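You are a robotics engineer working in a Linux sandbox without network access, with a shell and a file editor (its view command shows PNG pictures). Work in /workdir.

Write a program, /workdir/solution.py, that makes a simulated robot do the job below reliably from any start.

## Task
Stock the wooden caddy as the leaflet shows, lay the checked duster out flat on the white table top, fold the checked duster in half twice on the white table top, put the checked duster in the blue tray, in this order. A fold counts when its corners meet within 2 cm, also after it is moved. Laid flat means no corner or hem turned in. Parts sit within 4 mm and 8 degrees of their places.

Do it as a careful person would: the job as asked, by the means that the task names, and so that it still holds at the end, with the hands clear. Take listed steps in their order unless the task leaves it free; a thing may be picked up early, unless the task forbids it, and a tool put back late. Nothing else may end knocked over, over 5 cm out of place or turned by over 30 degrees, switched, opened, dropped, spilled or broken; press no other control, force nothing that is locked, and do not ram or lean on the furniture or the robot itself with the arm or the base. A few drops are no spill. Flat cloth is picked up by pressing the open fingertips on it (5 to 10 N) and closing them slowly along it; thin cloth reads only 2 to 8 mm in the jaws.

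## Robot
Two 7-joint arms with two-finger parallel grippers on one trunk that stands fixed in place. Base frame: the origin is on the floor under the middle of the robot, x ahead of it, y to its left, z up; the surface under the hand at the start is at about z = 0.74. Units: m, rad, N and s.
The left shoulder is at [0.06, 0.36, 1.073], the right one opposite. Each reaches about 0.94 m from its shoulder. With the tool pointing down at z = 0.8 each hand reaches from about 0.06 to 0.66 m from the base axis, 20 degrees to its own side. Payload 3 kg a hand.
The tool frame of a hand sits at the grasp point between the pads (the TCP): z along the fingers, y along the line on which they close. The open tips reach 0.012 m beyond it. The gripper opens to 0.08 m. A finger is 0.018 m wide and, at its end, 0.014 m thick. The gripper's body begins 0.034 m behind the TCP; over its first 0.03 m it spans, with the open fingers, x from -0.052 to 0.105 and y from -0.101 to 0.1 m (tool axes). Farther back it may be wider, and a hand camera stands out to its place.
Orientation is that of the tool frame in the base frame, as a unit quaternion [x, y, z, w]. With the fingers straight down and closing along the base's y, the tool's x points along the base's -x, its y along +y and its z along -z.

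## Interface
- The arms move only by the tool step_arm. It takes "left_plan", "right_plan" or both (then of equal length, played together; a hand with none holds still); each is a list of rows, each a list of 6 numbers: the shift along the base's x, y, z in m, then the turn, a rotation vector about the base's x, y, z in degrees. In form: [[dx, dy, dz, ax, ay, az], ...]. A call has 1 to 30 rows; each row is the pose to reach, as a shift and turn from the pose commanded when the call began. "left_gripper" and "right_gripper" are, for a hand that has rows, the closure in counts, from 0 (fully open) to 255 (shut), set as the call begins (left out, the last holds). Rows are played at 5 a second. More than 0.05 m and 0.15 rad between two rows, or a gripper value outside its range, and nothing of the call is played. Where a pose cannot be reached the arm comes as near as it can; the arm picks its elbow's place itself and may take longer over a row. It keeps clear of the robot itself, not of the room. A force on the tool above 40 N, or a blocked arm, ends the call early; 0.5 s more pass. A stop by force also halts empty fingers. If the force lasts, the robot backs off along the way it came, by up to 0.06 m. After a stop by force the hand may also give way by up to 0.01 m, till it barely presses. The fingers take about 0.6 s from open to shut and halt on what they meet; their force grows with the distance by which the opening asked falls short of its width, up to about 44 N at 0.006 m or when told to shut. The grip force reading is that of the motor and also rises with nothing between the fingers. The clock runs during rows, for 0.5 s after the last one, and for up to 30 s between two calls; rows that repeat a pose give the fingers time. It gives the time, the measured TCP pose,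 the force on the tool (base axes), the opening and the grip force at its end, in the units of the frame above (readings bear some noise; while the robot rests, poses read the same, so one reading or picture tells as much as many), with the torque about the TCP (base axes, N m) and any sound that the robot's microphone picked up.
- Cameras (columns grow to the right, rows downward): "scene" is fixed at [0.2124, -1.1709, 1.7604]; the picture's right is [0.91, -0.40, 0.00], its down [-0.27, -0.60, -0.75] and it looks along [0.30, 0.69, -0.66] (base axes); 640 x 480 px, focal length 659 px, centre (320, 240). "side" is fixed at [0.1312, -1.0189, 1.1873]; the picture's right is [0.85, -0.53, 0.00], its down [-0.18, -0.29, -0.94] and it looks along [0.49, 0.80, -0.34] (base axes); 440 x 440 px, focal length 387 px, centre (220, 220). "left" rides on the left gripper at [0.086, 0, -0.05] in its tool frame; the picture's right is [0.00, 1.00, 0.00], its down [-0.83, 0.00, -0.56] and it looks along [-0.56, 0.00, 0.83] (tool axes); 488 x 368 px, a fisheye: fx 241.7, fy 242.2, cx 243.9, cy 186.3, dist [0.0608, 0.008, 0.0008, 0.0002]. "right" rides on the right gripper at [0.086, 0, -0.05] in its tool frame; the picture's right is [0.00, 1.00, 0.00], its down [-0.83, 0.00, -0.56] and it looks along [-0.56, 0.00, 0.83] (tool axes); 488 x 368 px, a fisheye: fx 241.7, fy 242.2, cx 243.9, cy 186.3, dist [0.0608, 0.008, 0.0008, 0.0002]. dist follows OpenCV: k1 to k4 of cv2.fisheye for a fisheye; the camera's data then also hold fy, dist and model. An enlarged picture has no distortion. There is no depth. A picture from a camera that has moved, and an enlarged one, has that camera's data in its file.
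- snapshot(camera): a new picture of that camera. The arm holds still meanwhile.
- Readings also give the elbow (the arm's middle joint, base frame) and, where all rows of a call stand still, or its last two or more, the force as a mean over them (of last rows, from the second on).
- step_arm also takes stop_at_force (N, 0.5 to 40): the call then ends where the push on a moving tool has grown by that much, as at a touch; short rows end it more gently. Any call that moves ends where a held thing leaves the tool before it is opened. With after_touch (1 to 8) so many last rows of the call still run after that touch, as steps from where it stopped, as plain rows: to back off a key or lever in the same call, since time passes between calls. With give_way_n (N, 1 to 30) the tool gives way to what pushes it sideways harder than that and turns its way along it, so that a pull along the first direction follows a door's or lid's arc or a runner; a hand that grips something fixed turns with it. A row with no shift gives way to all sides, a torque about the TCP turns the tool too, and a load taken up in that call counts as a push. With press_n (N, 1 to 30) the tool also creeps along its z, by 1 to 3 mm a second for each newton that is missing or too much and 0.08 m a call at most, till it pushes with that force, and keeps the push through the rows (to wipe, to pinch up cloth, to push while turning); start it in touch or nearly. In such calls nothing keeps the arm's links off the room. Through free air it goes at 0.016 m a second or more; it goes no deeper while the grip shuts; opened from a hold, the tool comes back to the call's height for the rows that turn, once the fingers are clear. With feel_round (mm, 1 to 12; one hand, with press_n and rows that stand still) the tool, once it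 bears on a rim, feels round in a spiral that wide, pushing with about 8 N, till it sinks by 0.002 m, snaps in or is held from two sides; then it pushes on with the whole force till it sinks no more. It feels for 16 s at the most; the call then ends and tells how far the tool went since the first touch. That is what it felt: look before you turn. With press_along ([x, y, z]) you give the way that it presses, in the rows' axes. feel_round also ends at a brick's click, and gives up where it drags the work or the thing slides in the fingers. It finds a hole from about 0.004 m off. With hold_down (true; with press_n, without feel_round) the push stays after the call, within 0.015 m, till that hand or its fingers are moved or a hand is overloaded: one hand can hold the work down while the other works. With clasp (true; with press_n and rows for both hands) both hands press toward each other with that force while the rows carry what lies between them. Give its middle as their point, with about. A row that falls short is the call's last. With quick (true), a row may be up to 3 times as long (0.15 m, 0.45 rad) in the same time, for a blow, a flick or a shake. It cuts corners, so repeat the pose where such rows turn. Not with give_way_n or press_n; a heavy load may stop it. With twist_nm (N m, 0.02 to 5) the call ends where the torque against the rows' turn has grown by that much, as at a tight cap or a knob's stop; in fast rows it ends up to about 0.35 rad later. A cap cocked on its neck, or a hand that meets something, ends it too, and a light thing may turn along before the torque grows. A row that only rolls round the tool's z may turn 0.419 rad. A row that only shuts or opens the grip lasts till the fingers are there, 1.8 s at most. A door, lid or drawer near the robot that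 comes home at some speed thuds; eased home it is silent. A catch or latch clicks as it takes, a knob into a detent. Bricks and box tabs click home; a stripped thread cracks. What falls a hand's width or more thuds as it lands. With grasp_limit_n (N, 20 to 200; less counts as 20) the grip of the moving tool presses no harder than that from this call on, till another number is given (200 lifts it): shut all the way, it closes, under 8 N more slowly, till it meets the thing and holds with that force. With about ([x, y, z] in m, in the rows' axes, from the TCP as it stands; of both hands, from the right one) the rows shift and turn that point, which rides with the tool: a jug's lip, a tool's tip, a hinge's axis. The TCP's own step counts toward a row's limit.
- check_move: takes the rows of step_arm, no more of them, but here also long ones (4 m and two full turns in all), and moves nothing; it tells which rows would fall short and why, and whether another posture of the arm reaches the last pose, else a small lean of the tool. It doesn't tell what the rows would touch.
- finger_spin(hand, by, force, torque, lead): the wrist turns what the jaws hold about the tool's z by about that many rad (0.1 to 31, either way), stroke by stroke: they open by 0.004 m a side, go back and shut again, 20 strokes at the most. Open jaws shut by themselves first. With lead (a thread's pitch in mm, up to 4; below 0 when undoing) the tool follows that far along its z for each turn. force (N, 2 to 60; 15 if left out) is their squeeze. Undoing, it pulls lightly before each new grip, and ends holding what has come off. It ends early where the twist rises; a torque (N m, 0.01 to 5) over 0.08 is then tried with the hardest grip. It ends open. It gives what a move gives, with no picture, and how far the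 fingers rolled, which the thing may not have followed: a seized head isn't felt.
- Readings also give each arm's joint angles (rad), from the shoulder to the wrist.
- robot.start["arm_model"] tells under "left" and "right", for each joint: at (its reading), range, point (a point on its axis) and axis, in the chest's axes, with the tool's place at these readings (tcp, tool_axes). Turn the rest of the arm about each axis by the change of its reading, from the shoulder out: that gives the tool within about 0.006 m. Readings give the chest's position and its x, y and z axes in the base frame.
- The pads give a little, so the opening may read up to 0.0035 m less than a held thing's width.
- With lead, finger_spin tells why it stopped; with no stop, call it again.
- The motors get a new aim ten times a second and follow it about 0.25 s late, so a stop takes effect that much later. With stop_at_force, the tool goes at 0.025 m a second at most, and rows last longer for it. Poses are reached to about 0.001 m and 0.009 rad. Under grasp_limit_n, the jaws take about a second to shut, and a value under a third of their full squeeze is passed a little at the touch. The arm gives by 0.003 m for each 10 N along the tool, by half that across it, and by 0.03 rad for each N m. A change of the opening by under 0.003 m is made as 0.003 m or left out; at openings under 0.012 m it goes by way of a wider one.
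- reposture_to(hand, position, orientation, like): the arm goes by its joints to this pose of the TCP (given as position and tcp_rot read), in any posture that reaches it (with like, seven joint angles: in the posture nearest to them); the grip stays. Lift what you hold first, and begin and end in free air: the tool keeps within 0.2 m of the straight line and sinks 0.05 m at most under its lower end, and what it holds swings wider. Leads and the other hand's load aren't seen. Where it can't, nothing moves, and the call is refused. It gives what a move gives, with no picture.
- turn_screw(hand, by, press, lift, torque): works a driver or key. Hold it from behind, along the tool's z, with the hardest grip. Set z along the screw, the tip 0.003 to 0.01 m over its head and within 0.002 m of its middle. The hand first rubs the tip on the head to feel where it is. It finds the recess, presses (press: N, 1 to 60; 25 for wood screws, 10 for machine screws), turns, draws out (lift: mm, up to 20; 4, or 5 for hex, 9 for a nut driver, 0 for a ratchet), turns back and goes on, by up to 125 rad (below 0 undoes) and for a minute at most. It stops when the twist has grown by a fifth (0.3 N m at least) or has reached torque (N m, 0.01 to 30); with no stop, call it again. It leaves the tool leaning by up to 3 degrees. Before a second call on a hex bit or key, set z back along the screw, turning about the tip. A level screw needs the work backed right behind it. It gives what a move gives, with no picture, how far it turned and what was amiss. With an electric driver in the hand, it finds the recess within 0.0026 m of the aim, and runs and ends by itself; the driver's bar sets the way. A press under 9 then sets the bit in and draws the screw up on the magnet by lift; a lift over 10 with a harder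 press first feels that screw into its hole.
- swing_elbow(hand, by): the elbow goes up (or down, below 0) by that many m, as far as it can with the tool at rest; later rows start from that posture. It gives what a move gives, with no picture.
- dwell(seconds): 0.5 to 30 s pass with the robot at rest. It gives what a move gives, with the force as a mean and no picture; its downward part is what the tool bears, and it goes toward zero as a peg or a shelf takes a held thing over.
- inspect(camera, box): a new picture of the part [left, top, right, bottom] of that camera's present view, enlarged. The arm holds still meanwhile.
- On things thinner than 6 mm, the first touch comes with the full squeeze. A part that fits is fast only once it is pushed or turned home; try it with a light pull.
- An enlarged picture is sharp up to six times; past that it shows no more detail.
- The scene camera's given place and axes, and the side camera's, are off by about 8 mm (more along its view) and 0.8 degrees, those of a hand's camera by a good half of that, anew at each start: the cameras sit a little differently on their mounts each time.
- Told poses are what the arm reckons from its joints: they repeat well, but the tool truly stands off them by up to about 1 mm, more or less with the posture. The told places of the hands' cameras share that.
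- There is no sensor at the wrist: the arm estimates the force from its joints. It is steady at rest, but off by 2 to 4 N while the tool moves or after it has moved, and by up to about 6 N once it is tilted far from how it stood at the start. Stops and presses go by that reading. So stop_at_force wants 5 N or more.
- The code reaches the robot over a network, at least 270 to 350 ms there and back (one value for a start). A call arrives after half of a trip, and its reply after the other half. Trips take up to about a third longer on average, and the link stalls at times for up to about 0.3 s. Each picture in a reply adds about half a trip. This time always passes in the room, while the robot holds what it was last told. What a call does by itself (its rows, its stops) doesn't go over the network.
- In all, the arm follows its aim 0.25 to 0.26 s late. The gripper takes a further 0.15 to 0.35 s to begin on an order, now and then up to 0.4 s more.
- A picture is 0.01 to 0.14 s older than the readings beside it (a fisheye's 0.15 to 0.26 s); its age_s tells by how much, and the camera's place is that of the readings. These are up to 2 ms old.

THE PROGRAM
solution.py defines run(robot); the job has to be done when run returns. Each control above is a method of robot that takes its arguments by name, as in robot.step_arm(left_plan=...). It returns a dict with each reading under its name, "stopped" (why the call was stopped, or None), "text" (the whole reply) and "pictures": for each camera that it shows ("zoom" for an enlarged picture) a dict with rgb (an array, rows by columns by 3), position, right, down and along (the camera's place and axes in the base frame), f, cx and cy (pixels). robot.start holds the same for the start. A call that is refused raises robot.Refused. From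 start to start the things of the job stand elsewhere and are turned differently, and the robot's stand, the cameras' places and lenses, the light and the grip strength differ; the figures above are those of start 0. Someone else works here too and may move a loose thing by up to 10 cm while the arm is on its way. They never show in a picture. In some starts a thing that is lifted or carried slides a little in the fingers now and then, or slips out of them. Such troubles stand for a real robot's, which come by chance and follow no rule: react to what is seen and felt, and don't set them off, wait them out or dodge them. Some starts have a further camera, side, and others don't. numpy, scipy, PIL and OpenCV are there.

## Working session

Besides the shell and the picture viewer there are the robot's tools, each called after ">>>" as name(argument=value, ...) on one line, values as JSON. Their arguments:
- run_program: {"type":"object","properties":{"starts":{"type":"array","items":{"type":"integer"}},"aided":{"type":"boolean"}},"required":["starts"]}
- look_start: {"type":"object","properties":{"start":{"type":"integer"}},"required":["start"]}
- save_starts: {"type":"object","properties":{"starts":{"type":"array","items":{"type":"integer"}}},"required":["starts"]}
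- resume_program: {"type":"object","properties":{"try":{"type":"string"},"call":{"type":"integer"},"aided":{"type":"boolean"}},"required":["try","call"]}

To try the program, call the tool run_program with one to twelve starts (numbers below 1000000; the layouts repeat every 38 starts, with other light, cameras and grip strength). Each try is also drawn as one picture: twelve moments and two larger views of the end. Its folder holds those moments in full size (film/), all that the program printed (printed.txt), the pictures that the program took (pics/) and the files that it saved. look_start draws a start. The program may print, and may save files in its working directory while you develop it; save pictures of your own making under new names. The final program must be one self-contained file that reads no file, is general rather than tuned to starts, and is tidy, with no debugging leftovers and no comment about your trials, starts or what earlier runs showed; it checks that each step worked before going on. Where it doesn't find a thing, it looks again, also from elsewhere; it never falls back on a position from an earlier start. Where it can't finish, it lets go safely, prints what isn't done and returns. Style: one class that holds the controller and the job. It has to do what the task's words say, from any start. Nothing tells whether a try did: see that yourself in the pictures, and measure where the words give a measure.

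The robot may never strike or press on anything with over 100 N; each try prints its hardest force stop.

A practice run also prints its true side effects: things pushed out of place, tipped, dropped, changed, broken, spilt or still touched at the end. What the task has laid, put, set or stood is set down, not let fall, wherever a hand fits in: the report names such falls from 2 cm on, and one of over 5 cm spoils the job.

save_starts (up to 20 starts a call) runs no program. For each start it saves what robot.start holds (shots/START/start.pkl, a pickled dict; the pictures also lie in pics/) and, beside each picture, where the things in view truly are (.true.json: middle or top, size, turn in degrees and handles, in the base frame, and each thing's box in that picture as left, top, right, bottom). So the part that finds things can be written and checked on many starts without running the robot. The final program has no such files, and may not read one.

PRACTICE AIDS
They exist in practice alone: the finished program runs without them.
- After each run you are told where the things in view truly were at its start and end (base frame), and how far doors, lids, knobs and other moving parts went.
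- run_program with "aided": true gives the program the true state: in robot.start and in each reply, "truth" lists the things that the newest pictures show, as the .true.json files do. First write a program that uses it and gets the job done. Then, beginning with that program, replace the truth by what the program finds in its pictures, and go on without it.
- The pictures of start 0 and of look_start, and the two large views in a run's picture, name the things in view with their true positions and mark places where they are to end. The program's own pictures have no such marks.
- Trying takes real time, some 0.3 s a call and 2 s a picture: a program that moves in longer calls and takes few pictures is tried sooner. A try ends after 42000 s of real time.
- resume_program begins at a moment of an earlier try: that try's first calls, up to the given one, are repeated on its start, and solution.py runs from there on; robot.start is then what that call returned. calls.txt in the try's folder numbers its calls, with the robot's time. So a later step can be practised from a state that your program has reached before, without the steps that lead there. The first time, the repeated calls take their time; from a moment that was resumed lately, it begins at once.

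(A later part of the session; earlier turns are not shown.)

```bash
cd /workdir && cat src/a_head.py src/b_geometry.py src/c_control.py
```

```text
"""Stock the caddy, lay the duster flat, fold it twice and put it in the tray.

Lengths are in metres and angles in radians, in the base frame unless said
otherwise. A pose is a 4 x 4 matrix; a place on the table is (x, y, yaw).
"""
import itertools
from collections import namedtuple
from contextlib import suppress

import cv2
import numpy as np
from scipy import ndimage
from scipy.optimize import least_squares
from scipy.spatial.transform import Rotation

HANDS = ("left", "right")
OTHER = {"left": "right", "right": "left"}
SIDE = {"left": 1.0, "right": -1.0}
FULL_OPEN = 0.08
CAMERA_SEAT = np.array([0.086, 0.0, -0.05])
STAND_HALF = np.array([0.165, 0.51])
COLUMN_RADIUS = 0.1
ELBOW_SWING = np.array([-0.8, 0.0, 1.0, 0.0, 0.0, 0.0, 0.0])

TABLE_Z = 0.74
TABLE_HALF = np.array([0.352, 0.685])
WALL_GAP = 0.0
TRAY_HALF = np.array([0.145, 0.1175])
TRAY_HEIGHT = 0.035
TRAY_FLOOR = 0.004
LEAFLET_HALF_WIDTH = 0.21
LEAFLET_HEIGHT = 0.265
LEAFLET_SETBACK = 0.096
LEAFLET_DEPTH = 0.193

GLARE_GAIN = 0.69
HUES = {"red": 2, "amber": 32, "yellow": 49, "green": 141, "blue": 221}
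BOARD_HALF = np.array([0.066, 0.126])
BOARD_Z = TABLE_Z + 0.018
PEG_RADIUS, PEG_Z, DISC_RADIUS = 0.005, TABLE_Z + 0.07, 0.026
HOLE_RADIUS, HOLE_Z, DOT_RADIUS, DOT_X = 0.0173, TABLE_Z + 0.006, 0.0063, -0.056
POST_RADIUS, POST_Z, POST_XY = 0.014, TABLE_Z + 0.08, (-0.031, -0.088)
CARRY_Z = POST_Z + 0.02
JAW_PLAY = 0.011
CADDY_LEEWAY = 0.042
SPINS = np.radians(np.arange(0, 360, 10))

DUSTER_HALF = np.array([0.207, 0.157])
FOLDED_HALF, QUARTER_HALF = DUSTER_HALF[::-1] / [1, 2], DUSTER_HALF[::-1] / 2
CHECK = 0.0356
HEM_STRIPE = 0.0055
HEAP_Z = TABLE_Z + 0.07
PINCH_Z = TABLE_Z + 0.014
THINNEST, DOUBLE, FOURFOLD = 0.0012, 0.00215, 0.0036
SLIDE_SPAN, TIP_SPAN, WIDE_SPAN = 0.02, 0.042, 0.07
RETRY_SPANS = (TIP_SPAN, WIDE_SPAN, 0.052, FULL_OPEN)
INSET = 0.031
NARROWEST = 0.16
LONGEST_HANG = 0.5
DRAG = 0.06
EDGE_GAP = 0.035
PRESS_REACH, FOLD_REACH = 0.36, 0.77
HOVER = 0.08
OVERHANG = 0.0105
SIDESTEPS = 0.03 * np.array(sorted(range(-6, 7), key=abs))
HOOK_TILT, HOOK_INSET, HOOK_DEPTH = 0.25, 0.02, 0.02
# How far inside the table's edge and how high over it the open hand goes, as its outer finger lifts a hem.
HOOK_TRACK = ((0.008, 0.07), (0.008, 0.0065), (0.028, 0.0065), (0.035, 0.0115), (0.035, 0.025),
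              *np.linspace((0.029, 0.0235), (0.009, 0.018), 4))

# A round part: its radius, the radius of its bore, its height, its outer rims as (radius, height),
# how high over its foot it is gripped, and the height at which it enters its seat.
Shape = namedtuple("Shape", "name radius bore height rims grip mouth")
SPOOL = Shape("spool", 0.022, 0.0058, 0.044, ((0.022, 0.0), (0.022, 0.044)), 0.033, PEG_Z)
POT = Shape("pot", 0.018, 0.0, 0.048, ((0.016, 0.002), (0.018, 0.039), (0.018, 0.048)), 0.041, BOARD_Z)
ROLL = Shape("tape roll", 0.027, 0.017, 0.019, ((0.027, 0.0), (0.027, 0.019)), 0.02, POST_Z)

# A part: where its foot is and which way its axis points. The leaflet's steps give that in the caddy's frame.
Part = namedtuple("Part", "colour shape spot axis", defaults=[(0.0, 0.0, 1.0)])
STOCK = (Part("green", SPOOL, (0.036, -0.093, BOARD_Z)), Part("yellow", SPOOL, (0.036, -0.031, BOARD_Z)),
         Part("red", SPOOL, (0.036, 0.031, BOARD_Z)), Part("white", SPOOL, (0.036, 0.093, BOARD_Z)),
         Part("yellow", POT, (-0.028, -0.019, HOLE_Z)), Part("red", POT, (-0.028, 0.037, HOLE_Z)),
         Part("blue", POT, (-0.028, 0.093, HOLE_Z)),
         *(Part("amber", ROLL, (*POST_XY, BOARD_Z + below * ROLL.height)) for below in range(3)))

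# A way to take cloth: how much it promises, the two spots to pinch, how far it will hang, and whether nearly open.
Hold = namedtuple("Hold", "merit spots hang opened")


def unit(vector):
    """The vector (or each vector of an array) scaled to length one."""
    vector = np.asarray(vector, float)
    return vector / np.maximum(np.linalg.norm(vector, axis=-1, keepdims=True), 1e-12)


def length(vector):
    """The length of a vector, or of each vector of an array."""
    return np.linalg.norm(vector, axis=-1)


def heading(angle):
    """The level unit vector of a yaw angle."""
    return np.stack([np.cos(angle), np.sin(angle)], -1)


def bearing(vector):
    """The yaw angle of a level vector."""
    vector = np.asarray(vector)
    return np.arctan2(vector[..., 1], vector[..., 0])


def leftward(vector):
    """A level vector turned by a quarter turn to the left."""
    return np.stack([-vector[..., 1], vector[..., 0]], -1)


def wrap(angle):
    """The angle brought into -pi to pi."""
    return (angle + np.pi) % (2 * np.pi) - np.pi


def at_height(xy, z):
    """Level points with a height added."""
    xy = np.asarray(xy, float)[..., :2]
    return np.concatenate([xy, np.broadcast_to(z, xy.shape[:-1])[..., None]], -1)


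def to_base(place, points):
    """Points given in the frame of a place (or of many places), in the base frame."""
    place, points = np.asarray(place, float), np.asarray(points, float)
    ahead = heading(place[..., 2])
    xy = place[..., :2] + points[..., :1] * ahead + points[..., 1:2] * leftward(ahead)
    return xy if points.shape[-1] == 2 else at_height(xy, points[..., 2])


def to_local(place, points):
    """Level points of the base frame, in the frame of a place."""
    place = np.asarray(place, float)
    offset, ahead = np.asarray(points)[..., :2] - place[..., :2], heading(place[..., 2])
    return np.stack([(offset * ahead).sum(-1), (offset * leftward(ahead)).sum(-1)], -1)


def within(place, half, points):
    """Which points lie over the rectangle of these half sides at a place."""
    return (np.abs(to_local(place, points)) < half).all(-1)


def rigid(rotation, position):
    """The pose with this rotation matrix and position."""
    result = np.eye(4)
    result[:3, :3], result[:3, 3] = rotation, position
    return result


def upright(position, yaw=0.0):
    """The pose at a position that is only turned about the vertical."""
    return rigid(Rotation.from_rotvec([0.0, 0.0, yaw]).as_matrix(), position)


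def transform(frame, points):
    """Points carried along by a pose."""
    return np.asarray(points) @ frame[:3, :3].T + frame[:3, 3]


def tool_pose(position, yaw=0.0, lean=(0.0, 0.0)):
    """A hand with its fingers down, its camera facing yaw and its jaws closing across that.

    lean is a level vector: the fingers point that way, tilted by its length.
    """
    tilt = Rotation.from_rotvec([lean[1], -lean[0], 0.0]) * Rotation.from_rotvec([0.0, 0.0, yaw])
    return rigid(tilt.as_matrix() @ np.diag([-1.0, 1.0, -1.0]), position)


def camera_pose(eye, yaw, lean):
    """The tool pose, turned as in tool_pose, that has the hand's camera at eye."""
    pose = tool_pose(eye, yaw, lean)
    return rigid(pose[:3, :3], transform(pose, -CAMERA_SEAT))


def shifted(pose, up=0.0, level=(0.0, 0.0)):
    """The pose moved upward and along a level vector."""
    return rigid(pose[:3, :3], pose[:3, 3] + [level[0], level[1], up])


def turn_between(first, second):
    """The rotation vectors that take the first poses' axes to the second's."""
    change = second[..., :3, :3] @ np.swapaxes(first[..., :3, :3], -1, -2)
    return Rotation.from_matrix(change.reshape(-1, 3, 3)).as_rotvec().reshape(change.shape[:-1])


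def subdivide(paths, step, swing):
    """Paths (per hand: alternatives x waypoints) cut into short moves that keep in step."""
    pieces = {hand: [path[:, :1]] for hand, path in paths.items()}
    for k in range(1, next(iter(paths.values())).shape[1]):
        legs = {hand: (path[:, k, :3, 3] - path[:, k - 1, :3, 3], turn_between(path[:, k - 1], path[:, k]))
                for hand, path in paths.items()}
        count = 1 + int(max(max(length(shift).max() / step, length(turn).max() / swing)
                            for shift, turn in legs.values()))
        for hand, (shift, turn) in legs.items():
            for share in np.arange(1, count + 1) / count:
                poses = paths[hand][:, k - 1].copy()
                poses[:, :3, :3] = Rotation.from_rotvec(share * turn).as_matrix() @ poses[:, :3, :3]
                poses[:, :3, 3] += share * shift
                pieces[hand].append(poses[:, None])
    return {hand: np.concatenate(poses, 1) for hand, poses in pieces.items()}


def block(place, half, top, radius=0.0):
    """An obstacle: a box with rounded upright edges that stands on the floor."""
    return np.array([*place, *half, radius, top], float)


def side_gap(obstacle, points):
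    """The level distance of points from an obstacle, below zero inside it."""
    beyond = np.abs(to_local(obstacle[:3], points)) - obstacle[3:5]
    return length(np.maximum(beyond, 0)) + np.minimum(beyond.max(-1), 0) - obstacle[5]


def gap(obstacles, points):
    """The distance of points from the nearest obstacle, below zero inside one."""
    least = np.full(points.shape[:-1], 1.0)
    for obstacle in obstacles:
        near = points[..., 2] < obstacle[6] + 0.12
        aside, above = side_gap(obstacle, points[near]), points[near][:, 2] - obstacle[6]
        distance = np.hypot(np.maximum(aside, 0), np.maximum(above, 0)) + np.minimum(np.maximum(aside, above), 0)
        least[near] = np.minimum(least[near], distance)
    return least


def rectangle(half):
    """The corners of a rectangle about the origin, anticlockwise."""
    return np.array([[1, 1], [-1, 1], [-1, -1], [1, -1]]) * np.asarray(half, float)


def along_sides(corners, count=24):
    """Points spread over the sides of a polygon: the first of each side, then the second, and so on."""
    return np.concatenate(np.linspace(corners, np.roll(corners, -1, 0), count))


def grid(*axes):
    """All combinations of the values on the axes, one a row."""
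    return np.stack(np.meshgrid(*axes, indexing="ij"), -1).reshape(-1, len(axes))


def project(view, points):
    """The pixels at which a view shows points."""
    local = (np.asarray(points) - view["frame"][:3, 3]) @ view["frame"][:3, :3]
    if view["dist"] is None:
        scale = 1 / np.maximum(local[..., 2], 1e-4)
    else:
        radius = np.maximum(np.hypot(local[..., 0], local[..., 1]), 1e-9)
        angle = np.arctan2(radius, local[..., 2])
        scale = angle * np.polyval([*view["dist"][::-1], 1.0], angle ** 2) / radius
    return view["centre"] + view["focal"] * local[..., :2] * scale[..., None]


def sight_lines(view, pixels):
    """The directions in which a view's pixels look."""
    flat = (np.asarray(pixels, float) - view["centre"]) / view["focal"]
    if view["dist"] is None:
        local = unit(at_height(flat, 1.0))
    else:
        angles = np.linspace(0, 1.6, 800)
        angle = np.interp(length(flat), angles * np.polyval([*view["dist"][::-1], 1.0], angles ** 2), angles)
        local = at_height(unit(flat) * np.sin(angle)[..., None], np.cos(angle))
    return local @ view["frame"][:3, :3].T


def ground(view):
    """Where the sight line of each pixel of a view meets the plane of the table."""
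    rows, columns = view["image"].shape[:2]
    lines = sight_lines(view, np.stack(np.meshgrid(np.arange(columns), np.arange(rows)), -1))
    eye = view["frame"][:3, 3]
    return eye + lines * (TABLE_Z - eye[2]) / np.minimum(lines[..., 2:], -0.01)


def sample(view, points, image=None):
    """What a view (or an image made of it) shows at points; NaN where they are hidden."""
    image = view["image"] if image is None else image
    pixels = project(view, points).astype(np.float32)
    count = pixels.size // 2
    rows = np.resize(pixels, (count // 1024 + 1, 1024, 2))
    values = cv2.remap(image, rows, None, cv2.INTER_LINEAR, borderValue=(np.nan,) * 4)
    return values.reshape(-1, *image.shape[2:])[:count].reshape(*pixels.shape[:-1], *image.shape[2:])


def level_grid(centre, reach, step, z):
    """A square raster of points about a centre; columns run along x and rows along y."""
    ticks = np.arange(-round(reach / step), round(reach / step) + 1) * step
    return at_height(np.stack(np.meshgrid(ticks, ticks), -1) + np.asarray(centre)[:2], z)


def lightness(image):
    """High on the table and on most things on it, low on the green walls and the dark floor."""
    red, green, blue = np.moveaxis(np.log(image + 8), -1, 0)
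    return np.maximum(red, blue) - 5 * np.clip(np.minimum(green - red, 3 * (green - blue)), 0, 0.2)


def blueness(image):
    """High on what is blue."""
    return 2 * np.clip(np.log((image[..., 2] + 8) / (image[..., :2].max(-1) + 8)), 0, 0.5)


def tint(image, colour):
    """From 0 to 1: how clearly each pixel has a colour. White stands for any light grey; a glare shifts hues."""
    hue, saturation, value = np.moveaxis(cv2.cvtColor(np.nan_to_num(image), cv2.COLOR_RGB2HSV), -1, 0)
    if colour == "white":
        share = np.clip((0.25 - saturation) / 0.1, 0, 1) * np.clip((value - 70) / 40, 0, 1)
    else:
        least = 0.25 if colour == "amber" else 0.35
        off = np.abs((hue - HUES[colour] + 180) % 360 - 180) - 21 * (value > value.max() - 3)
        share = np.clip((saturation - least) / 0.15, 0, 1) * np.clip((11 - off) / 4, 0, 1) * (value > 25)
    return np.where(np.isfinite(image[..., 0]), share, np.nan).astype(np.float32)


def redness(image):
    """High on what is red or pink, as three in four of the duster's checks are; about zero on the table."""
    red, green, blue = np.moveaxis(np.log(image + 8), -1, 0)
    return red - green - np.abs(green - blue)


def reddish(image):
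    """From 0 to 1: how clearly each pixel is red or pink, as three in four of the duster's checks are."""
    red, green, blue = np.moveaxis(np.log(image + 8), -1, 0)
    return np.clip((red - green - 1.5 * np.abs(green - blue) - 0.05) / 0.08, 0, 1)


def disc(radius):
    """A round brush of a radius in pixels."""
    return cv2.getStructuringElement(cv2.MORPH_ELLIPSE, (2 * radius + 1,) * 2)


def largest_patch(mask, reach):
    """The rows and columns of the border of a mask's largest patch, gaps of a reach (in pixels) closed."""
    borders, _ = cv2.findContours(cv2.morphologyEx(mask, cv2.MORPH_CLOSE, disc(reach)), cv2.RETR_EXTERNAL,
                                  cv2.CHAIN_APPROX_NONE)
    return tuple(max(borders, key=cv2.contourArea, default=np.zeros((0, 1, 2), int))[::-1, 0, ::-1].T)


def evenly(loop, step):
    """Points a step apart along a closed line, slightly smoothed."""
    loop = ndimage.gaussian_filter1d(loop, 1.5, axis=0, mode="wrap")
    loop = np.vstack([loop, loop[:1]])
    run = np.r_[0.0, np.cumsum(length(np.diff(loop, axis=0)))]
    return np.transpose([np.interp(np.arange(0, run[-1], step), run, axis) for axis in loop.T])


def hull_line(outline):
    """The outline with its bays bridged."""
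    hull = outline[cv2.convexHull(np.float32(outline), returnPoints=False)[:, 0]]
    return np.vstack([np.linspace(start, end, 1 + int(length(end - start) / 0.002), endpoint=False)
                      for start, end in zip(hull, np.roll(hull, -1, 0))])


def line_through(points):
    """The middle of points and the way, from the first toward the last, of the line that fits them best."""
< truncated lines 357-788 >
...n best

    def travel(self, *orders):
        """Take the arms through free air by one of orders. Where there is no way, they draw back and try other elbows."""
        def swung(hand, goal):
            return self.solve(hand, goal[None] + swing * ELBOW_SWING, self.flange(hand, goal[None]), 8)[0][0]

        for swing in (0.0, 0.0, -0.7, 0.7):
            stations = self.stations([(hand, swung(hand, goal)) for hand, goal in order] for order in orders)
            if stations is not None:
                try:
                    for hand, posture in stations:
                        self.reposture(hand, posture)
                    return
                except RuntimeError as trouble:
                    if not isinstance(trouble.__cause__, self.robot.Refused):
                        raise
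            self.draw_back()
        raise RuntimeError("the arms have no free way")

    def draw_back(self):
        """Raise the hands over the things on the table and take them a little toward where they wait."""
        paths = {}
        for hand, posture in self.rest.items():
            way, up = (self.flange(hand, posture[None])[0] - self.aim[hand])[:2, 3], max(CARRY_Z - self.aim[hand][2, 3], 0)
            paths[hand] = [shifted(self.aim[hand], up), shifted(self.aim[hand], up + 0.02, min(length(way), 0.08) * unit(way))]
        if paths:
            self.move(paths)

    def reposture(self, hand, posture):
        """Turn an arm's joints evenly to a posture, in two legs if the tool would swing wide."""
        joints = np.linspace(self.joints(hand), posture, 13)
        poses = self.flange(hand, joints)
        tips = poses[:, :3, 3]
        if (min(tips[[0, -1], 2]) - tips[:, 2].min() > 0.035
                or length(tips - np.linspace(tips[0], tips[-1], 13)).max() > 0.15):
            self.reposture(hand, joints[6])
        reply = self.order("reposture_to", hand=hand, position=tips[-1].tolist(), like=posture.tolist(),
                           orientation=Rotation.from_matrix(poses[-1, :3, :3]).as_quat().tolist())
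        self.aim[hand] = self.pose(hand) if reply["stopped"] else poses[-1]
        self.knocks += "force" in (reply["stopped"] or "")
        if self.knocks > 2:
            raise InterruptedError("the arms keep meeting things that were not seen")
        if reply["stopped"]:
            raise RuntimeError(reply["stopped"])

    def park(self, hand):
        """Draw an arm back to its own side, clear of the work."""
        if hand not in self.rest:
            shoulder, side = self.arms[hand]["points"][0, :2], SIDE[hand]
            choices = [(abs(swing - 0.6) + 4 * reach,
                        [tool_pose(at_height(shoulder + reach * heading(side * swing), TABLE_Z + 0.3), side * swing)])
                       for swing in np.arange(-0.6, 0.9, 0.15) for reach in (0.33, 0.39)]
            found = self.plan({hand: choices}, margin=0.04)
            if found is None:
                raise RuntimeError(f"the {hand} arm has no place to wait")
            self.rest[hand] = found[hand]["posture"]
        self.travel([(hand, self.rest[hand])])

    # ------------------------------------------------------------ arm model and planning

    def arm_model(self, hand):
        """The joints of an arm in the base frame, and balls that fill its links."""
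        told = self.robot.start["arm_model"][hand]
        chest = rigid(np.transpose(self.robot.start["chest axes"]), self.robot.start["chest position"])
        points, axes = transform(chest, told["point"]), unit(np.array(told["axis"]) @ chest[:3, :3].T)
        tool = chest @ rigid(Rotation.from_matrix(np.transpose(told["tool_axes"])).as_matrix(), told["tcp"])
        upper = unit(points[2] - points[1])
        fore = axes[4] * np.sign(axes[4] @ (points[4] - points[3]))
        inward, fingers = -SIDE[hand] * axes[5], tool[:3, 2]
        hub = tool[:3, 3] + fingers * ((points[5] - tool[:3, 3]) @ fingers)
        balls = [(2, points[1] + along * upper, 0.06) for along in (0.12, 0.22)]
        balls += [(3, points[3] + across * axes[3], 0.057) for across in (-0.06, 0.0, 0.06)]
        balls += [(4, points[4] - back * fore + across * inward, radius) for back, across, radius in (
            (0.29, 0.0, 0.06), (0.22, 0.0, 0.06), (0.17, 0.045, 0.05), (0.12, 0.075, 0.038),
            (0.07, 0.085, 0.038), (0.0, 0.08, 0.052), (0.0, 0.04, 0.05), (0.0, -0.005, 0.05))]
        balls += [(5, hub + along * fingers, 0.047) for along in (-0.035, 0.0, 0.04, 0.075)]
        low, high = np.transpose(told["range"])
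        return {"zero": np.array(told["at"]), "low": low + 0.04, "high": high - 0.04, "points": points, "axes": axes,
                "tool": tool, "links": np.array([ball[0] for ball in balls]),
                "balls": np.array([[*ball[1], ball[2]] for ball in balls])}

    @staticmethod
    def gripper_balls(opening):
        """Balls (x, y, z, radius in the tool frame) that fill the gripper; the fingers come first."""
        fingers = [(0.0, side * (opening / 2 + out), z, radius)
                   for out, z, radius in ((0.007, 0.004, 0.0085), (0.008, -0.008, 0.009),
                                          (0.013, -0.02, 0.01), (0.016, -0.032, 0.012)) for side in (-1, 1)]
        body = [(0.0, y, -0.057, 0.023) for y in np.linspace(-0.081, 0.081, 9)]
        body += [(0.0, y, -0.09, 0.026) for y in np.linspace(-0.078, 0.078, 5)]
        fittings = [(-0.034, 0.0, -0.064, 0.024), (0.089, 0.0, -0.067, 0.021), (0.056, 0.0, -0.087, 0.014),
                    (-0.048, 0.048, -0.135, 0.026), (-0.048, -0.048, -0.135, 0.026)]
        return np.array(fingers + body + fittings)

    def link_frames(self, hand, joints):
        """How each link has moved from the model's posture, for rows of joint angles."""
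        arm = self.arms[hand]
        turns = (joints - arm["zero"])[..., None] * arm["axes"]
        frames = np.zeros((len(joints), 7, 4, 4))
        frames[..., :3, :3] = Rotation.from_rotvec(turns.reshape(-1, 3)).as_matrix().reshape(-1, 7, 3, 3)
        frames[..., :3, 3] = arm["points"] - np.einsum("nkij,kj->nki", frames[..., :3, :3], arm["points"])
        frames[..., 3, 3] = 1
        for k in range(1, 7):
            frames[:, k] = frames[:, k - 1] @ frames[:, k]
        return frames

    def flange(self, hand, joints):
        """The tool poses for rows of joint angles."""
        return self.link_frames(hand, joints)[:, 6] @ self.arms[hand]["tool"]

    def body(self, hand, joints, opening, laden=False):
        """Centres (per row of joint angles) and radii of the balls of gripper, arm and, if laden, what it holds."""
        arm, gripper = self.arms[hand], self.gripper_balls(opening)
        gripper = np.vstack([gripper, self.load[hand]]) if laden else gripper
        centres = np.vstack([transform(arm["tool"], gripper[:, :3]), arm["balls"][:, :3]])
        frames = self.link_frames(hand, joints)[:, np.r_[np.full(len(gripper), 6), arm["links"]], :3]
        return (np.einsum("nkij,kj->nki", frames[..., :3], centres) + frames[..., 3],
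                np.r_[gripper[:, 3], arm["balls"][:, 3]])

    def solve(self, hand, joints, goals, rounds):
        """Move rows of joint angles by the least change toward poses; also tells which get there."""
        arm = self.arms[hand]
        for remaining in range(rounds, -1, -1):
            frames = self.link_frames(hand, joints)
            tools = frames[:, 6] @ arm["tool"]
            error = np.hstack([goals[:, :3, 3] - tools[:, :3, 3], 0.3 * turn_between(tools, goals)])
            if remaining == 0 or np.abs(error).max() < 1e-5:
                break
            axes = np.einsum("nkij,kj->nki", frames[..., :3, :3], arm["axes"])
            points = np.einsum("nkij,kj->nki", frames[..., :3, :3], arm["points"]) + frames[..., :3, 3]
            rates = np.concatenate([np.cross(axes, tools[:, None, :3, 3] - points), 0.3 * axes], 2)
            normal = rates.transpose(0, 2, 1) @ rates + 1e-4 * np.eye(6)
            change = (rates @ np.linalg.solve(normal, error[..., None]))[..., 0]
            change /= np.maximum(np.abs(change).max(1, keepdims=True) / 0.5, 1)
            joints = np.clip(joints + change, arm["low"], arm["high"])
        wrist = frames[:, 4, :3, :3] @ arm["points"][4] + frames[:, 4, :3, 3]
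        return joints, (length(error) < 0.001) & (length(wrist - arm["points"][0]) < 0.711)

    def obstacles(self, without=None):
        """All that the arms must keep off but the table top; without is a part to leave out."""
        found = [block([*to_base(self.table, way * (TABLE_HALF + WALL_GAP + 2)), self.table[2]], (2, 2), 3.0)
                 for way in np.eye(2)]
        if self.leaflet is None:
            found.append(block([*to_base(self.table, [0.22, 0]), self.table[2]], (0.12, TABLE_HALF[1]),
                               TABLE_Z + LEAFLET_HEIGHT))
        for share in np.linspace(0, 1, 8, endpoint=False) if self.leaflet is not None else ():
            front = share * LEAFLET_SETBACK
            found.append(block([*to_base(self.leaflet, [(front + LEAFLET_DEPTH) / 2, 0]), self.leaflet[2]],
                               ((LEAFLET_DEPTH - front) / 2, LEAFLET_HALF_WIDTH),
                               TABLE_Z + (share + 0.125) * LEAFLET_HEIGHT))
        for way in np.vstack([np.eye(2), -np.eye(2)]) if self.tray is not None else ():
            found.append(block([*to_base(self.tray, way * (TRAY_HALF - 0.002)), self.tray[2]],
                               np.where(way, 0.002, TRAY_HALF), TABLE_Z + TRAY_HEIGHT))
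        return found + self.caddy_obstacles(without)

    def room(self, centres, radii, obstacles):
        """How far rows of balls keep from obstacles, from the robot's stand and, the fingers apart, from the table."""
        tops = gap([block(self.table, TABLE_HALF, TABLE_Z), block((0, 0, 0), STAND_HALF, TABLE_Z + 0.01)], centres) - radii
        columns = [block([*arm["points"][0, :2], 0], (0, 0), arm["points"][0, 2] - 0.1, COLUMN_RADIUS)
                   for arm in self.arms.values()]
        return np.minimum((gap([*obstacles, *columns], centres) - radii).min(-1), tops[..., 8:].min(-1))

    @staticmethod
    def room_between(first, second):
        """How far two arms, each given as centres and radii, keep apart beyond what the robot demands."""
        distance = length(first[0][..., :, None, :] - second[0][..., None, :, :])
        return (distance - first[1][:, None] - second[1]).min((-1, -2)) - 0.025

    def route_room(self, hand, postures, other):
        """The least room on an arm's way by the joints through postures, the other arm being in a posture."""
        joints = np.vstack([np.linspace(start, end, 24) for start, end in zip(postures, postures[1:])])
        centres, radii = body = self.body(hand, joints, self.opening(hand), laden=True)
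        return min(self.room(*body, self.obstacles()).min(), (centres[..., 2] - radii).min() - TABLE_Z,
                   self.room_between(body, self.body(OTHER[hand], other[None], FULL_OPEN)).min())

    def trace(self, hand, paths, elbows):
        """The joint angles along finely cut paths, and which of the paths the arm can follow."""
        side, first = SIDE[hand], paths[:, 0]
        toward = bearing(first[:, :2, 3] - 0.2 * first[:, :2, 2] - self.arms[hand]["points"][0, :2])
        roll = side * (bearing(first[:, :2, 1] - leftward(first[:, :2, 0])) - np.pi / 2 - toward)
        middle = (self.arms[hand]["low"][6] + self.arms[hand]["high"][6]) / 2
        joints = [0.0, 0.4, 0.0, 1.9, 0.0, 0.9, 0.0] + np.outer(elbows, ELBOW_SWING)
        joints[:, 0] -= side * toward
        joints[:, 6] = middle + wrap(roll - middle)
        joints, able = self.solve(hand, joints, first, 14)
        course = np.repeat(joints[:, None], paths.shape[1], 1)
        for k in range(1, paths.shape[1]):
            live = np.flatnonzero(able)
            if len(live):
                course[live, k], able[live] = self.solve(hand, course[live, k - 1], paths[live, k], 3)
        return course, able

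    def plan(self, choices, opening=FULL_OPEN, margin=0.01, obstacles=None, swings=(0.0, -0.7, 0.7)):
        """The cheapest of each hand's (cost, waypoints) choices that the arms can follow together.

        Gives, per hand, the choice's index, path, cost and starting posture, or None.
        """
        obstacles = self.obstacles() if obstacles is None else obstacles
        fine = subdivide({hand: np.array([path for _, path in options]) for hand, options in choices.items()},
                         0.06, 0.35)
        ranked = {}
        for hand, options in choices.items():
            index, elbows = np.tile(np.arange(len(options)), len(swings)), np.repeat(swings, len(options))
            course, able = self.trace(hand, fine[hand][index], elbows)
            if not able.any():
                return None
            course, index, elbows = course[able], index[able], elbows[able]
            centres, radii = self.body(hand, course.reshape(-1, 7), opening)
            centres = centres.reshape(*course.shape[:2], -1, 3)
            room = self.room(centres, radii, obstacles).min(1)
            cost = (np.array([options[i][0] for i in index]) + 0.2 * np.abs(elbows)
                    + 40 * np.maximum(margin + 0.012 - room, 0) + 0.02 * length(course[:, 0] - self.joints(hand)))
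            ranked[hand] = [{"index": index[i], "path": options[index[i]][1], "cost": cost[i],
                             "posture": course[i, 0], "body": (centres[i], radii)}
                            for i in np.argsort(cost) if room[i] >= margin][:40]
        for picks in sorted(itertools.product(*ranked.values()), key=lambda ps: sum(p["cost"] for p in ps)):
            bodies = [pick["body"] for pick in picks]
            idle = OTHER[next(iter(choices))]
            if len(picks) == 1:
                bodies.append(self.body(idle, self.rest.get(idle, self.joints(idle))[None], FULL_OPEN))
            if self.room_between(*[(c[:1], r) for c, r in bodies]).min() > 0.005 \
                    and self.room_between(*bodies).min() > 0.005:
                return dict(zip(choices, picks))
        return None

    @staticmethod
    def cost_of(plan):
        """What a plan costs in all."""
        return sum(way["cost"] for way in plan.values())

    def cheapest(self, plans):
        """The cheapest of plans, of which some may be None."""
        best = min(filter(None, plans), key=self.cost_of, default=None)
        if best is None:
            raise RuntimeError("no hand can get there")
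        return best

    def take_up(self, plan):
        """Bring the arms to the start of a plan; an arm that has no part in it waits aside."""
        for hand in HANDS:
            if hand not in plan:
                self.park(hand)
        orders = list(itertools.permutations([(hand, way["posture"]) for hand, way in plan.items()]))
        self.travel(*orders, *([(order[-1][0], self.rest[order[-1][0]]), *order] for order in orders))
```

```bash
cd /workdir && sed -n 265,593p src/b_geometry.py
```

```text
def line_through(points):
    """The middle of points and the way, from the first toward the last, of the line that fits them best."""
    way = np.linalg.svd(points - points.mean(0), full_matrices=False)[2][0]
    return points.mean(0), way * np.sign(way @ (points[-1] - points[0]))


def crossing(first, second):
    """Where two level lines, each a point and a way, meet."""
    return first[0] + first[1] * np.linalg.lstsq(np.c_[first[1], -second[1]], second[0] - first[0], rcond=None)[0][0]


def tips_of(outline):
    """The tips of an outline, as rows of x, y, the yaw that each points to and its angle.

    A tip with square sides is taken to be where they meet, for a cream check there is not in the outline.
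    """
    ahead, behind = (unit(np.roll(outline, -reach, 0) - outline) for reach in (25, -25))
    angles, tips = (bearing(behind) - bearing(ahead)) % (2 * np.pi), []
    for k in np.flatnonzero((angles == ndimage.minimum_filter1d(angles, 51, mode="wrap")) & (angles < 2.35)):
        sides = [line_through(outline[(k + way * np.arange(9, 42)) % len(outline)]) for way in (1, -1)]
        corner, cosine = crossing(*sides), sides[0][1] @ sides[1][1]
        if abs(cosine) < 0.4 and length(corner - outline[k]) < 0.02:
            tips.append([*corner, bearing(-sides[0][1] - sides[1][1]), np.arccos(cosine)])
        else:
            tips.append([*outline[k], bearing(-ahead[k] - behind[k]), angles[k]])
    return np.reshape(tips, (-1, 4))


def hem_marks(view, outline):
    """Along an outline: about 1 on a red hem, -1 on a cream one, and unsteady on a fold.

    The first stripe runs along every hem at the same distance from it.
    """
    ways = ndimage.uniform_filter1d(np.roll(outline, -9, 0) - np.roll(outline, 9, 0), 9, axis=0, mode="wrap")
    places = np.c_[ndimage.uniform_filter1d(outline, 17, axis=0, mode="wrap"), bearing(ways)]
    patch = CHECK * grid(np.arange(-3.5, 4) / 8, np.arange(1, 13) / 12)
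    points = at_height(to_base(places[:, None], patch), TABLE_Z + 0.004)
    tones = np.nan_to_num(sample(view, points, redness(view["image"])))
    return (tones * np.cos(2 * np.pi * (patch[:, 1] - HEM_STRIPE) / CHECK)).mean(1) / (0.45 * tones.std() + 1e-6)


def stripes_along(view, start, end):
    """The duster's stripes about a line, as a complex number.

    Its size, up to about 1, tells how well they run along the line, and its angle where a red one lies to the left.
    """
    offsets = CHECK * np.arange(-7.5, 8) / 8
    points = np.linspace(start, end, 40) + offsets[:, None, None] * unit(leftward(end - start))
    tones = np.nan_to_num(redness(sample(view, at_height(points, TABLE_Z + 0.004))))
    return (tones.mean(1) * np.exp(2j * np.pi * offsets / CHECK)).mean() / (0.45 * tones.std() + 1e-6)


def hems_of(outline, marks):
    """The stretches of hem in an outline: their points, and at which of their two ends they meet another squarely."""
    kinds = np.round(ndimage.median_filter(marks, 21, mode="wrap")).clip(-1, 1)
    square, cut = np.zeros(len(outline), bool), 0
    for tip in tips_of(outline):
        cut = length(outline - tip[:2]).argmin()
        sides = (cut + np.outer([1, -1], np.arange(30))) % len(outline)
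        kinds[sides[:, :15]], kinds[cut] = kinds[sides[:, 15:16]], 0
        square[sides[:, 1]] = abs(tip[3] - np.pi / 2) < 0.45 and np.abs(marks[sides[:, 14:]].mean(1)).min() > 0.55
    runs = [list(run) for kind, run in itertools.groupby(np.roll(np.arange(len(outline)), -cut), kinds.item) if kind]
    return [(outline[run], square[[run[0], run[-1]]]) for run in runs]


def share_open(outline):
    """The share of the whole duster that an outline takes in."""
    return cv2.contourArea(np.float32(outline)) / np.prod(2 * DUSTER_HALF)


def holds_of(view, outline, marks, table):
    """Ways to take cloth with two hands, so that it hangs more open: by a hem, the more of it the better, or by tips."""
    holds, share = [], share_open(outline)
    opened = share > 0.7 and within(table, TABLE_HALF + 0.002, outline).mean() > 0.9
    corners = corners_of(outline, DUSTER_HALF) if opened and share > 0.85 else rectangle(DUSTER_HALF)
    if opened and share > 0.96 * min(share_open(corners), 1):
        tucks = (length(outline - corners[:, None]).min(1) - 0.007).clip(0, 0.015)
        spots = corners + INSET * sum(unit(np.roll(corners, way, 0) - corners) for way in (1, -1))
        holds += [Hold(3 * share - 0.2 * (k % 2) + 70 * tucks[[k, k - 3]].sum(), spots[[k, k - 3]], 0.265 + 0.1 * (k % 2), True)
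                  for k in range(4)]
    for points, square in hems_of(outline, marks):
        run = length(np.diff(points[::5], axis=0)).sum() + 0.014
        overhangs = ~within(table, TABLE_HALF - 0.008, points[[0, -1]])
        whole, square = np.abs(run - 2 * DUSTER_HALF).min() < 0.018 or overhangs.sum() == 1, square | (overhangs > overhangs[::-1])
        merit, square = 0.3 + 2.5 * run + 0.6 * square.sum() + 0.5 * whole, square & (whole or not square.all())
        spare = length(points[0] - points[-1]) - NARROWEST - INSET * square.sum()
        insets = np.where(square, INSET, min(spare / max(2 - square.sum(), 1), 0.055))
        if spare > 0 and insets.min() > 0.006 and not overhangs.all():
            ends = [way[int(inset / 0.002) - 2:][:16] for way, inset in zip((points, points[::-1]), insets)]
            spots = [end[0] + side * INSET * unit(leftward(end[-1] - end[0])) for end, side in zip(ends, (1, -1))]
            hang = np.interp(run, [0.3, 0.33, 0.34, 0.4], [0.365, 0.365, 0.29, 0.265])
            holds.append(Hold(merit, np.array(spots), hang, opened and run > 0.295))
    for pair in itertools.combinations(tips_of(outline), 2):
        spots = np.array([to_base(tip[:3], [-0.04, 0.0]) for tip in pair])
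        aside = (outline - pair[0][:2]) @ unit(leftward(pair[1] - pair[0]))
        span, overlap = length(spots[0] - spots[1]), min(aside.max(), -aside.min())
        if span > NARROWEST + overlap:
            weave = max(abs(stripes_along(view, *np.linspace(pair[0][:2], end, 7)[[1, -2]]))
                        for end in pair[1][:2] + np.outer([-0.05, 0.0, 0.05], leftward(pair[1] - pair[0])))
            merit = 1.25 + span - 0.2 * (pair[0][3] + pair[1][3]) - 2.5 * overlap + 0.7 * weave
            holds.append(Hold(merit, spots, np.interp(span, [0.27, 0.3, 0.42], [0.36, 0.28, 0.25]), False))
    return holds


def sheet_fit(outline, half):
    """The place at which a rectangle of these half sides covers an outline and runs along most of it."""
    def rate(places, step):
        beyond = (np.abs(to_local(places[:, None], outline[::4])) - half).max(-1) / (step + 0.004)
        return np.exp(-beyond ** 2) - (beyond > 1)

    offsets = np.linspace(-0.05, 0.05, 11)
    places = grid(offsets, offsets, np.arange(0, np.pi, 0.05)) + [*(outline.min(0) + outline.max(0)) / 2, 0]
    return best_place(rate, places, 0.01, 0.001, length(half))[0]


def corners_of(outline, half):
    """The corners, anticlockwise, at which the four sides of a sheet meet; its first side spans half[0] twice."""
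    outline = hull_line(outline)
    local = to_local(sheet_fit(outline, half), outline)
    local = (local - local.min(0)) / np.ptp(local, axis=0) - 0.5
    sides = [line_through(outline[(local @ way > 0) & (np.abs(local @ leftward(way)) < 0.8 * (local @ way))])
             for way in heading(np.arange(4) * np.pi / 2)]
    return np.array([crossing(sides[k], sides[k - 3]) for k in range(4)])


def lies_flat(outline, marks, slack):
    """Whether an outline is four whole, straight hems with their corners, give or take slack."""
    corners = corners_of(outline, DUSTER_HALF)
    excess = length(corners - np.roll(corners, -1, 0)) - np.tile(2 * DUSTER_HALF, 2)
    ways = outline - along_sides(corners, 14)[:, None]
    misses, marks = length(ways).min(1), marks[length(ways).argmin(1)].reshape(-1, 4)[1:-1]
    print("  lies", np.round(np.r_[excess, misses[:4].max(), misses[4:-4].max()] * 1000), marks.mean(0).round(2))
    return (np.abs(excess - 0.002).max() < 0.012 + slack and misses.max() < 0.012 + slack / 4
            and (marks.mean(0)[:2] * marks.mean(0)[2:]).max() < -0.4)


def tracks_of(grip, rows):
    """Each hand's rows of x, y, yaw and z, as a grip (each hand's place in it) goes along rows."""
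    return {hand: np.c_[to_base(rows[:, :3], place[:2]), rows[:, 2] + place[2], rows[:, 3]]
            for hand, place in grip.items()}


def ring_mean(image, inner, outer):
    """At each pixel, the mean of an image between two radii (in pixels)."""
    distance = length(level_grid((0, 0), outer + 1, 1, 0))
    ring = np.clip(np.minimum(outer - distance, distance - inner) + 0.5, 0, 1)
    return cv2.filter2D(image, -1, ring / ring.sum())


def circle(centre, radius, count=40):
    """Points on a level circle."""
    return np.asarray(centre) + at_height(radius * heading(np.linspace(0, 2 * np.pi, count, endpoint=False)), 0.0)


def rim(centre, radius, count=40):
    """Short strokes (pairs of points) along a level circle."""
    points = circle(centre, radius, count)
    return np.stack([points, points + 0.01 * at_height(leftward(points - centre), 0.0)], 1)


def pose_of(part):
    """The pose of a part (or of many), with z along its axis and y level."""
    axis = unit(part.axis)
    across = at_height(leftward(heading(bearing(axis))), 0.0)
    pose = np.tile(np.eye(4), (*axis.shape[:-1], 1, 1))
    pose[..., :3, :] = np.stack([np.cross(across, axis), across, axis, part.spot], -1)
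    return pose


def middle_of(part):
    """The middle of a part."""
    return part.spot + unit(part.axis) * part.shape.height / 2


def flipped(part):
    """A part turned end over end."""
    return part._replace(spot=2 * middle_of(part) - part.spot, axis=-unit(part.axis))


def stands(part):
    """Whether a part stands upright on the table."""
    return bool(part.axis[2] > 0.99 and part.spot[2] < TABLE_Z + 0.002)


def span_of(shape, held):
    """How wide a part with this pose in the tool frame is between the jaws."""
    return shape.height * abs(held[1, 2]) + 2 * shape.radius * length(held[1, :2])


def grips_of(part):
    """Tool poses, in a part's own frame, that hold it by its side, each with its cost."""
    shape, grips = part.shape, []
    if stands(part):
        for lean in (0.0, 0.25, -0.25, 0.38, 0.5, -0.5, 0.62, -0.62, 0.75):
            grips.append((2 * abs(lean), tool_pose([0, 0, shape.grip], 0.0, (lean, 0.0))))
        for lean in np.outer([0.32, 0.44, 0.56, 0.69, 0.8, 0.87], [1, -1]).ravel():
            grips.append((2 + 2 * abs(lean), tool_pose([-0.006 * lean, 0, shape.grip + 0.002], 0.0, (lean, 0.0))))
        return grips
    for lean in np.outer([0.0, 0.3, 0.6, 0.7, 0.8, 1.57, 2.35, 2.45, 2.55], [1, -1]).ravel()[1:]:
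        along = shape.height / 2 + 0.6 * np.cos(lean) * (shape.grip - shape.height / 2)
        grips.append((abs(abs(lean) - np.arccos(np.clip(part.axis[2], -1, 1))), tool_pose([0, 0, along], 0.0, (lean, 0.0))))
    return grips


def makeshift_grips(shape):
    """Grips, as grips_of gives them, that will do to move a lying part: slanted, askew or by its ends."""
    above = tool_pose([-0.006, 0, shape.height / 2], 0.0, (np.pi / 2, 0.0))
    return [(3 + 3 * abs(np.sin(2 * skew)) + abs(lean),
             above @ rigid(Rotation.from_euler("ZY", [skew, lean]).as_matrix(), (0, 0, 0)))
            for skew, lean in grid(np.radians(np.arange(0, 360, 22.5)), [0.0, 0.3, 0.55, -0.45])]


def hull_of(part, margin=0.003):
    """Points that span a part (or each of many)."""
    points = np.vstack([circle([0, 0, up + np.sign(up - 0.01) * margin], radius + margin, 24)
                        for radius, up in part.shape.rims])
    pose = pose_of(part)
    return points @ np.swapaxes(pose[..., :3, :3], -1, -2) + pose[..., None, :3, 3]


def block_of(part):
    """A part as an obstacle."""
    rise, level, (_, radius, _, height, *_) = abs(part.axis[2]), length(part.axis[:2]), part.shape
    return block([*middle_of(part)[:2], bearing(part.axis)], (level * height / 2, (1 - rise) * radius),
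                 middle_of(part)[2] + rise * height / 2 + level * radius, rise * radius)


def hull_of_block(obstacle, margin=0.003):
    """Points that span what stands of an obstacle above the table."""
    rounded = circle([0, 0, 0], obstacle[5] + margin, 12)[:, :2]
    outline = to_base(obstacle[:3], np.concatenate(along_sides(rectangle(obstacle[3:5]), 6)[:, None] + rounded))
    return np.vstack([at_height(outline, TABLE_Z), at_height(outline, obstacle[6] + margin)])


def covered(view, hulls):
    """The pixels of a view that convex bodies, each given by points, take up."""
    mask = np.zeros(view["image"].shape[:2], np.uint8)
    for points in hulls:
        pixels = np.clip(np.round(project(view, points)), -5000, 5000).astype(np.int32)
        cv2.fillConvexPoly(mask, cv2.convexHull(pixels), 1)
    return mask > 0


def outline_match(views, silhouettes, parts):
    """Up to 1 for each of many parts: how well its outlines fill the silhouettes of views."""
    total, hulls = np.zeros(len(parts.spot)), hull_of(parts, 0.0)
    for view, layer in zip(views, silhouettes):
        for k, outline in enumerate(np.int32(4 * project(view, hulls) - 6)):
            mask = cv2.fillConvexPoly(np.zeros(layer.shape, np.uint8), cv2.convexHull(outline), 1, shift=4)
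            total[k] += layer[mask > 0].sum()
    return total / max(sum(layer[layer > 0].sum() for layer in silhouettes), 1)


def edge_ways(image):
    """At each pixel, a vector at twice the angle of the edges about it, and as long (up to 1) as they are clear."""
    down, right = np.gradient(cv2.GaussianBlur(np.log(image.mean(-1) + 20), (0, 0), 2))
    down, right = (slope - cv2.GaussianBlur(slope, (0, 0), 6) for slope in (down, right))
    sums = cv2.GaussianBlur(np.dstack([down ** 2 - right ** 2, -2 * down * right, down ** 2 + right ** 2]), (0, 0), 2)
    return np.nan_to_num(sums[..., :2] / (sums[..., 2:] + 2e-5))


def ridge_match(views, ways, spools):
    """Up to 1 for each of many spools: how well its ridges, rims and bore run along the edges of views."""
    strokes = np.vstack([rim([0, 0, up], SPOOL.radius - 0.002, 20) for up in np.linspace(0.003, 0.041, 7)])
    normals = at_height(unit(strokes[:, 0, :2]), 0.0)
    for up, radius in itertools.product((0.0, SPOOL.height), (SPOOL.radius, SPOOL.bore)):
        strokes = np.vstack([strokes, rim([0, 0, up], radius, 20)])
        normals = np.vstack([normals, np.tile([0.0, 0.0, np.sign(up - 0.01)], (20, 1))])
    pose, total, weight = pose_of(spools), 0.0, 0.0
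    strokes = np.einsum("nij,mkj->nmki", pose[:, :3, :3], strokes) + pose[:, None, None, :3, 3]
    normals = np.einsum("nij,mj->nmi", pose[:, :3, :3], normals)
    for view, layer in zip(views, ways):
        facing = np.clip(3 * (unit(view["frame"][:3, 3] - strokes[:, :, 0]) * normals).sum(-1), 0, 1)
        doubled = heading(2 * bearing(np.diff(project(view, strokes), axis=2)[:, :, 0]))
        total += (facing * np.nansum(sample(view, strokes[:, :, 0], layer) * doubled, -1)).sum(1)
        weight += facing.sum(1)
    return total / weight


def best_place(rate, places, step, finest, size):
    """Search from places, about step apart, for the one that rate(places, step) likes best.

    rate gives a row of marks for each place. Gives the place and its marks.
    """
    while True:
        marks = rate(places, step)
        order = np.argsort(-marks.sum(1))
        if step < finest:
            return places[order[0]], marks[order[0]]
        step /= 1.6
        nearby = grid(*[np.linspace(-step, step, 4)] * 3) / [1, 1, size]
        places = (places[order[:16], None] + nearby).reshape(-1, 3)


def fit_edges(view, strokes, pose, freedom, reaches=(6, 4, 2.5, 2)):
    """Move a body till its edges, given as strokes in its own frame, lie on those of a view.

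    freedom tells how far it may shift along and turn about its own axes; reaches are in pixels.
    Gives its pose and the share of the strokes in sight that lie on an edge.
    """
    image, free = view["image"] - 0.55 * view["image"].mean(-1, keepdims=True), np.flatnonzero(freedom)

    def posed(amounts):
        change = np.zeros(6)
        change[free] = amounts * np.asarray(freedom)[free]
        return pose @ rigid(Rotation.from_rotvec(change[3:]).as_matrix(), change[:3])

    def misses(amounts, points, edges, normals):
        return np.r_[((project(view, transform(posed(amounts), points)) - edges) * normals).sum(1), 0.3 * amounts]

    amounts = np.zeros(len(free))
    for reach in reaches:
        pixels, ticks = project(view, transform(posed(amounts), strokes)), np.arange(-reach, reach + 0.1, 0.25)
        normals = unit(leftward(pixels[:, 1] - pixels[:, 0]))
        ahead, behind = (cv2.remap(image, np.float32(pixels[:, :1] + (ticks + way)[:, None] * normals[:, None]),
                                   None, cv2.INTER_LINEAR, borderValue=(np.nan,) * 4) for way in (1.0, -1.0))
        steps = length(ahead - behind)
        seen, steps = np.isfinite(steps).all(1), np.nan_to_num(steps)
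        peaks = ticks[steps.argmax(1)]
        weights = np.maximum(steps - 0.7 * steps.max(1, keepdims=True), 0) * (np.abs(ticks - peaks[:, None]) < 1.6)
        edges = pixels[:, 0] + (weights @ ticks / (weights.sum(1) + 1e-9))[:, None] * normals
        clear = seen & (steps.max(1) > 3.5) & (np.abs(peaks) < reach)
        best = least_squares(misses, amounts, args=(strokes[clear, 0], edges[clear], normals[clear]),
                             loss="cauchy", f_scale=reach / 8, max_nfev=20)
        amounts = best.x
    return posed(amounts), (np.abs(best.fun[:clear.sum()]) < 0.7).sum() / max(seen.sum(), 0.3 * len(strokes))
```

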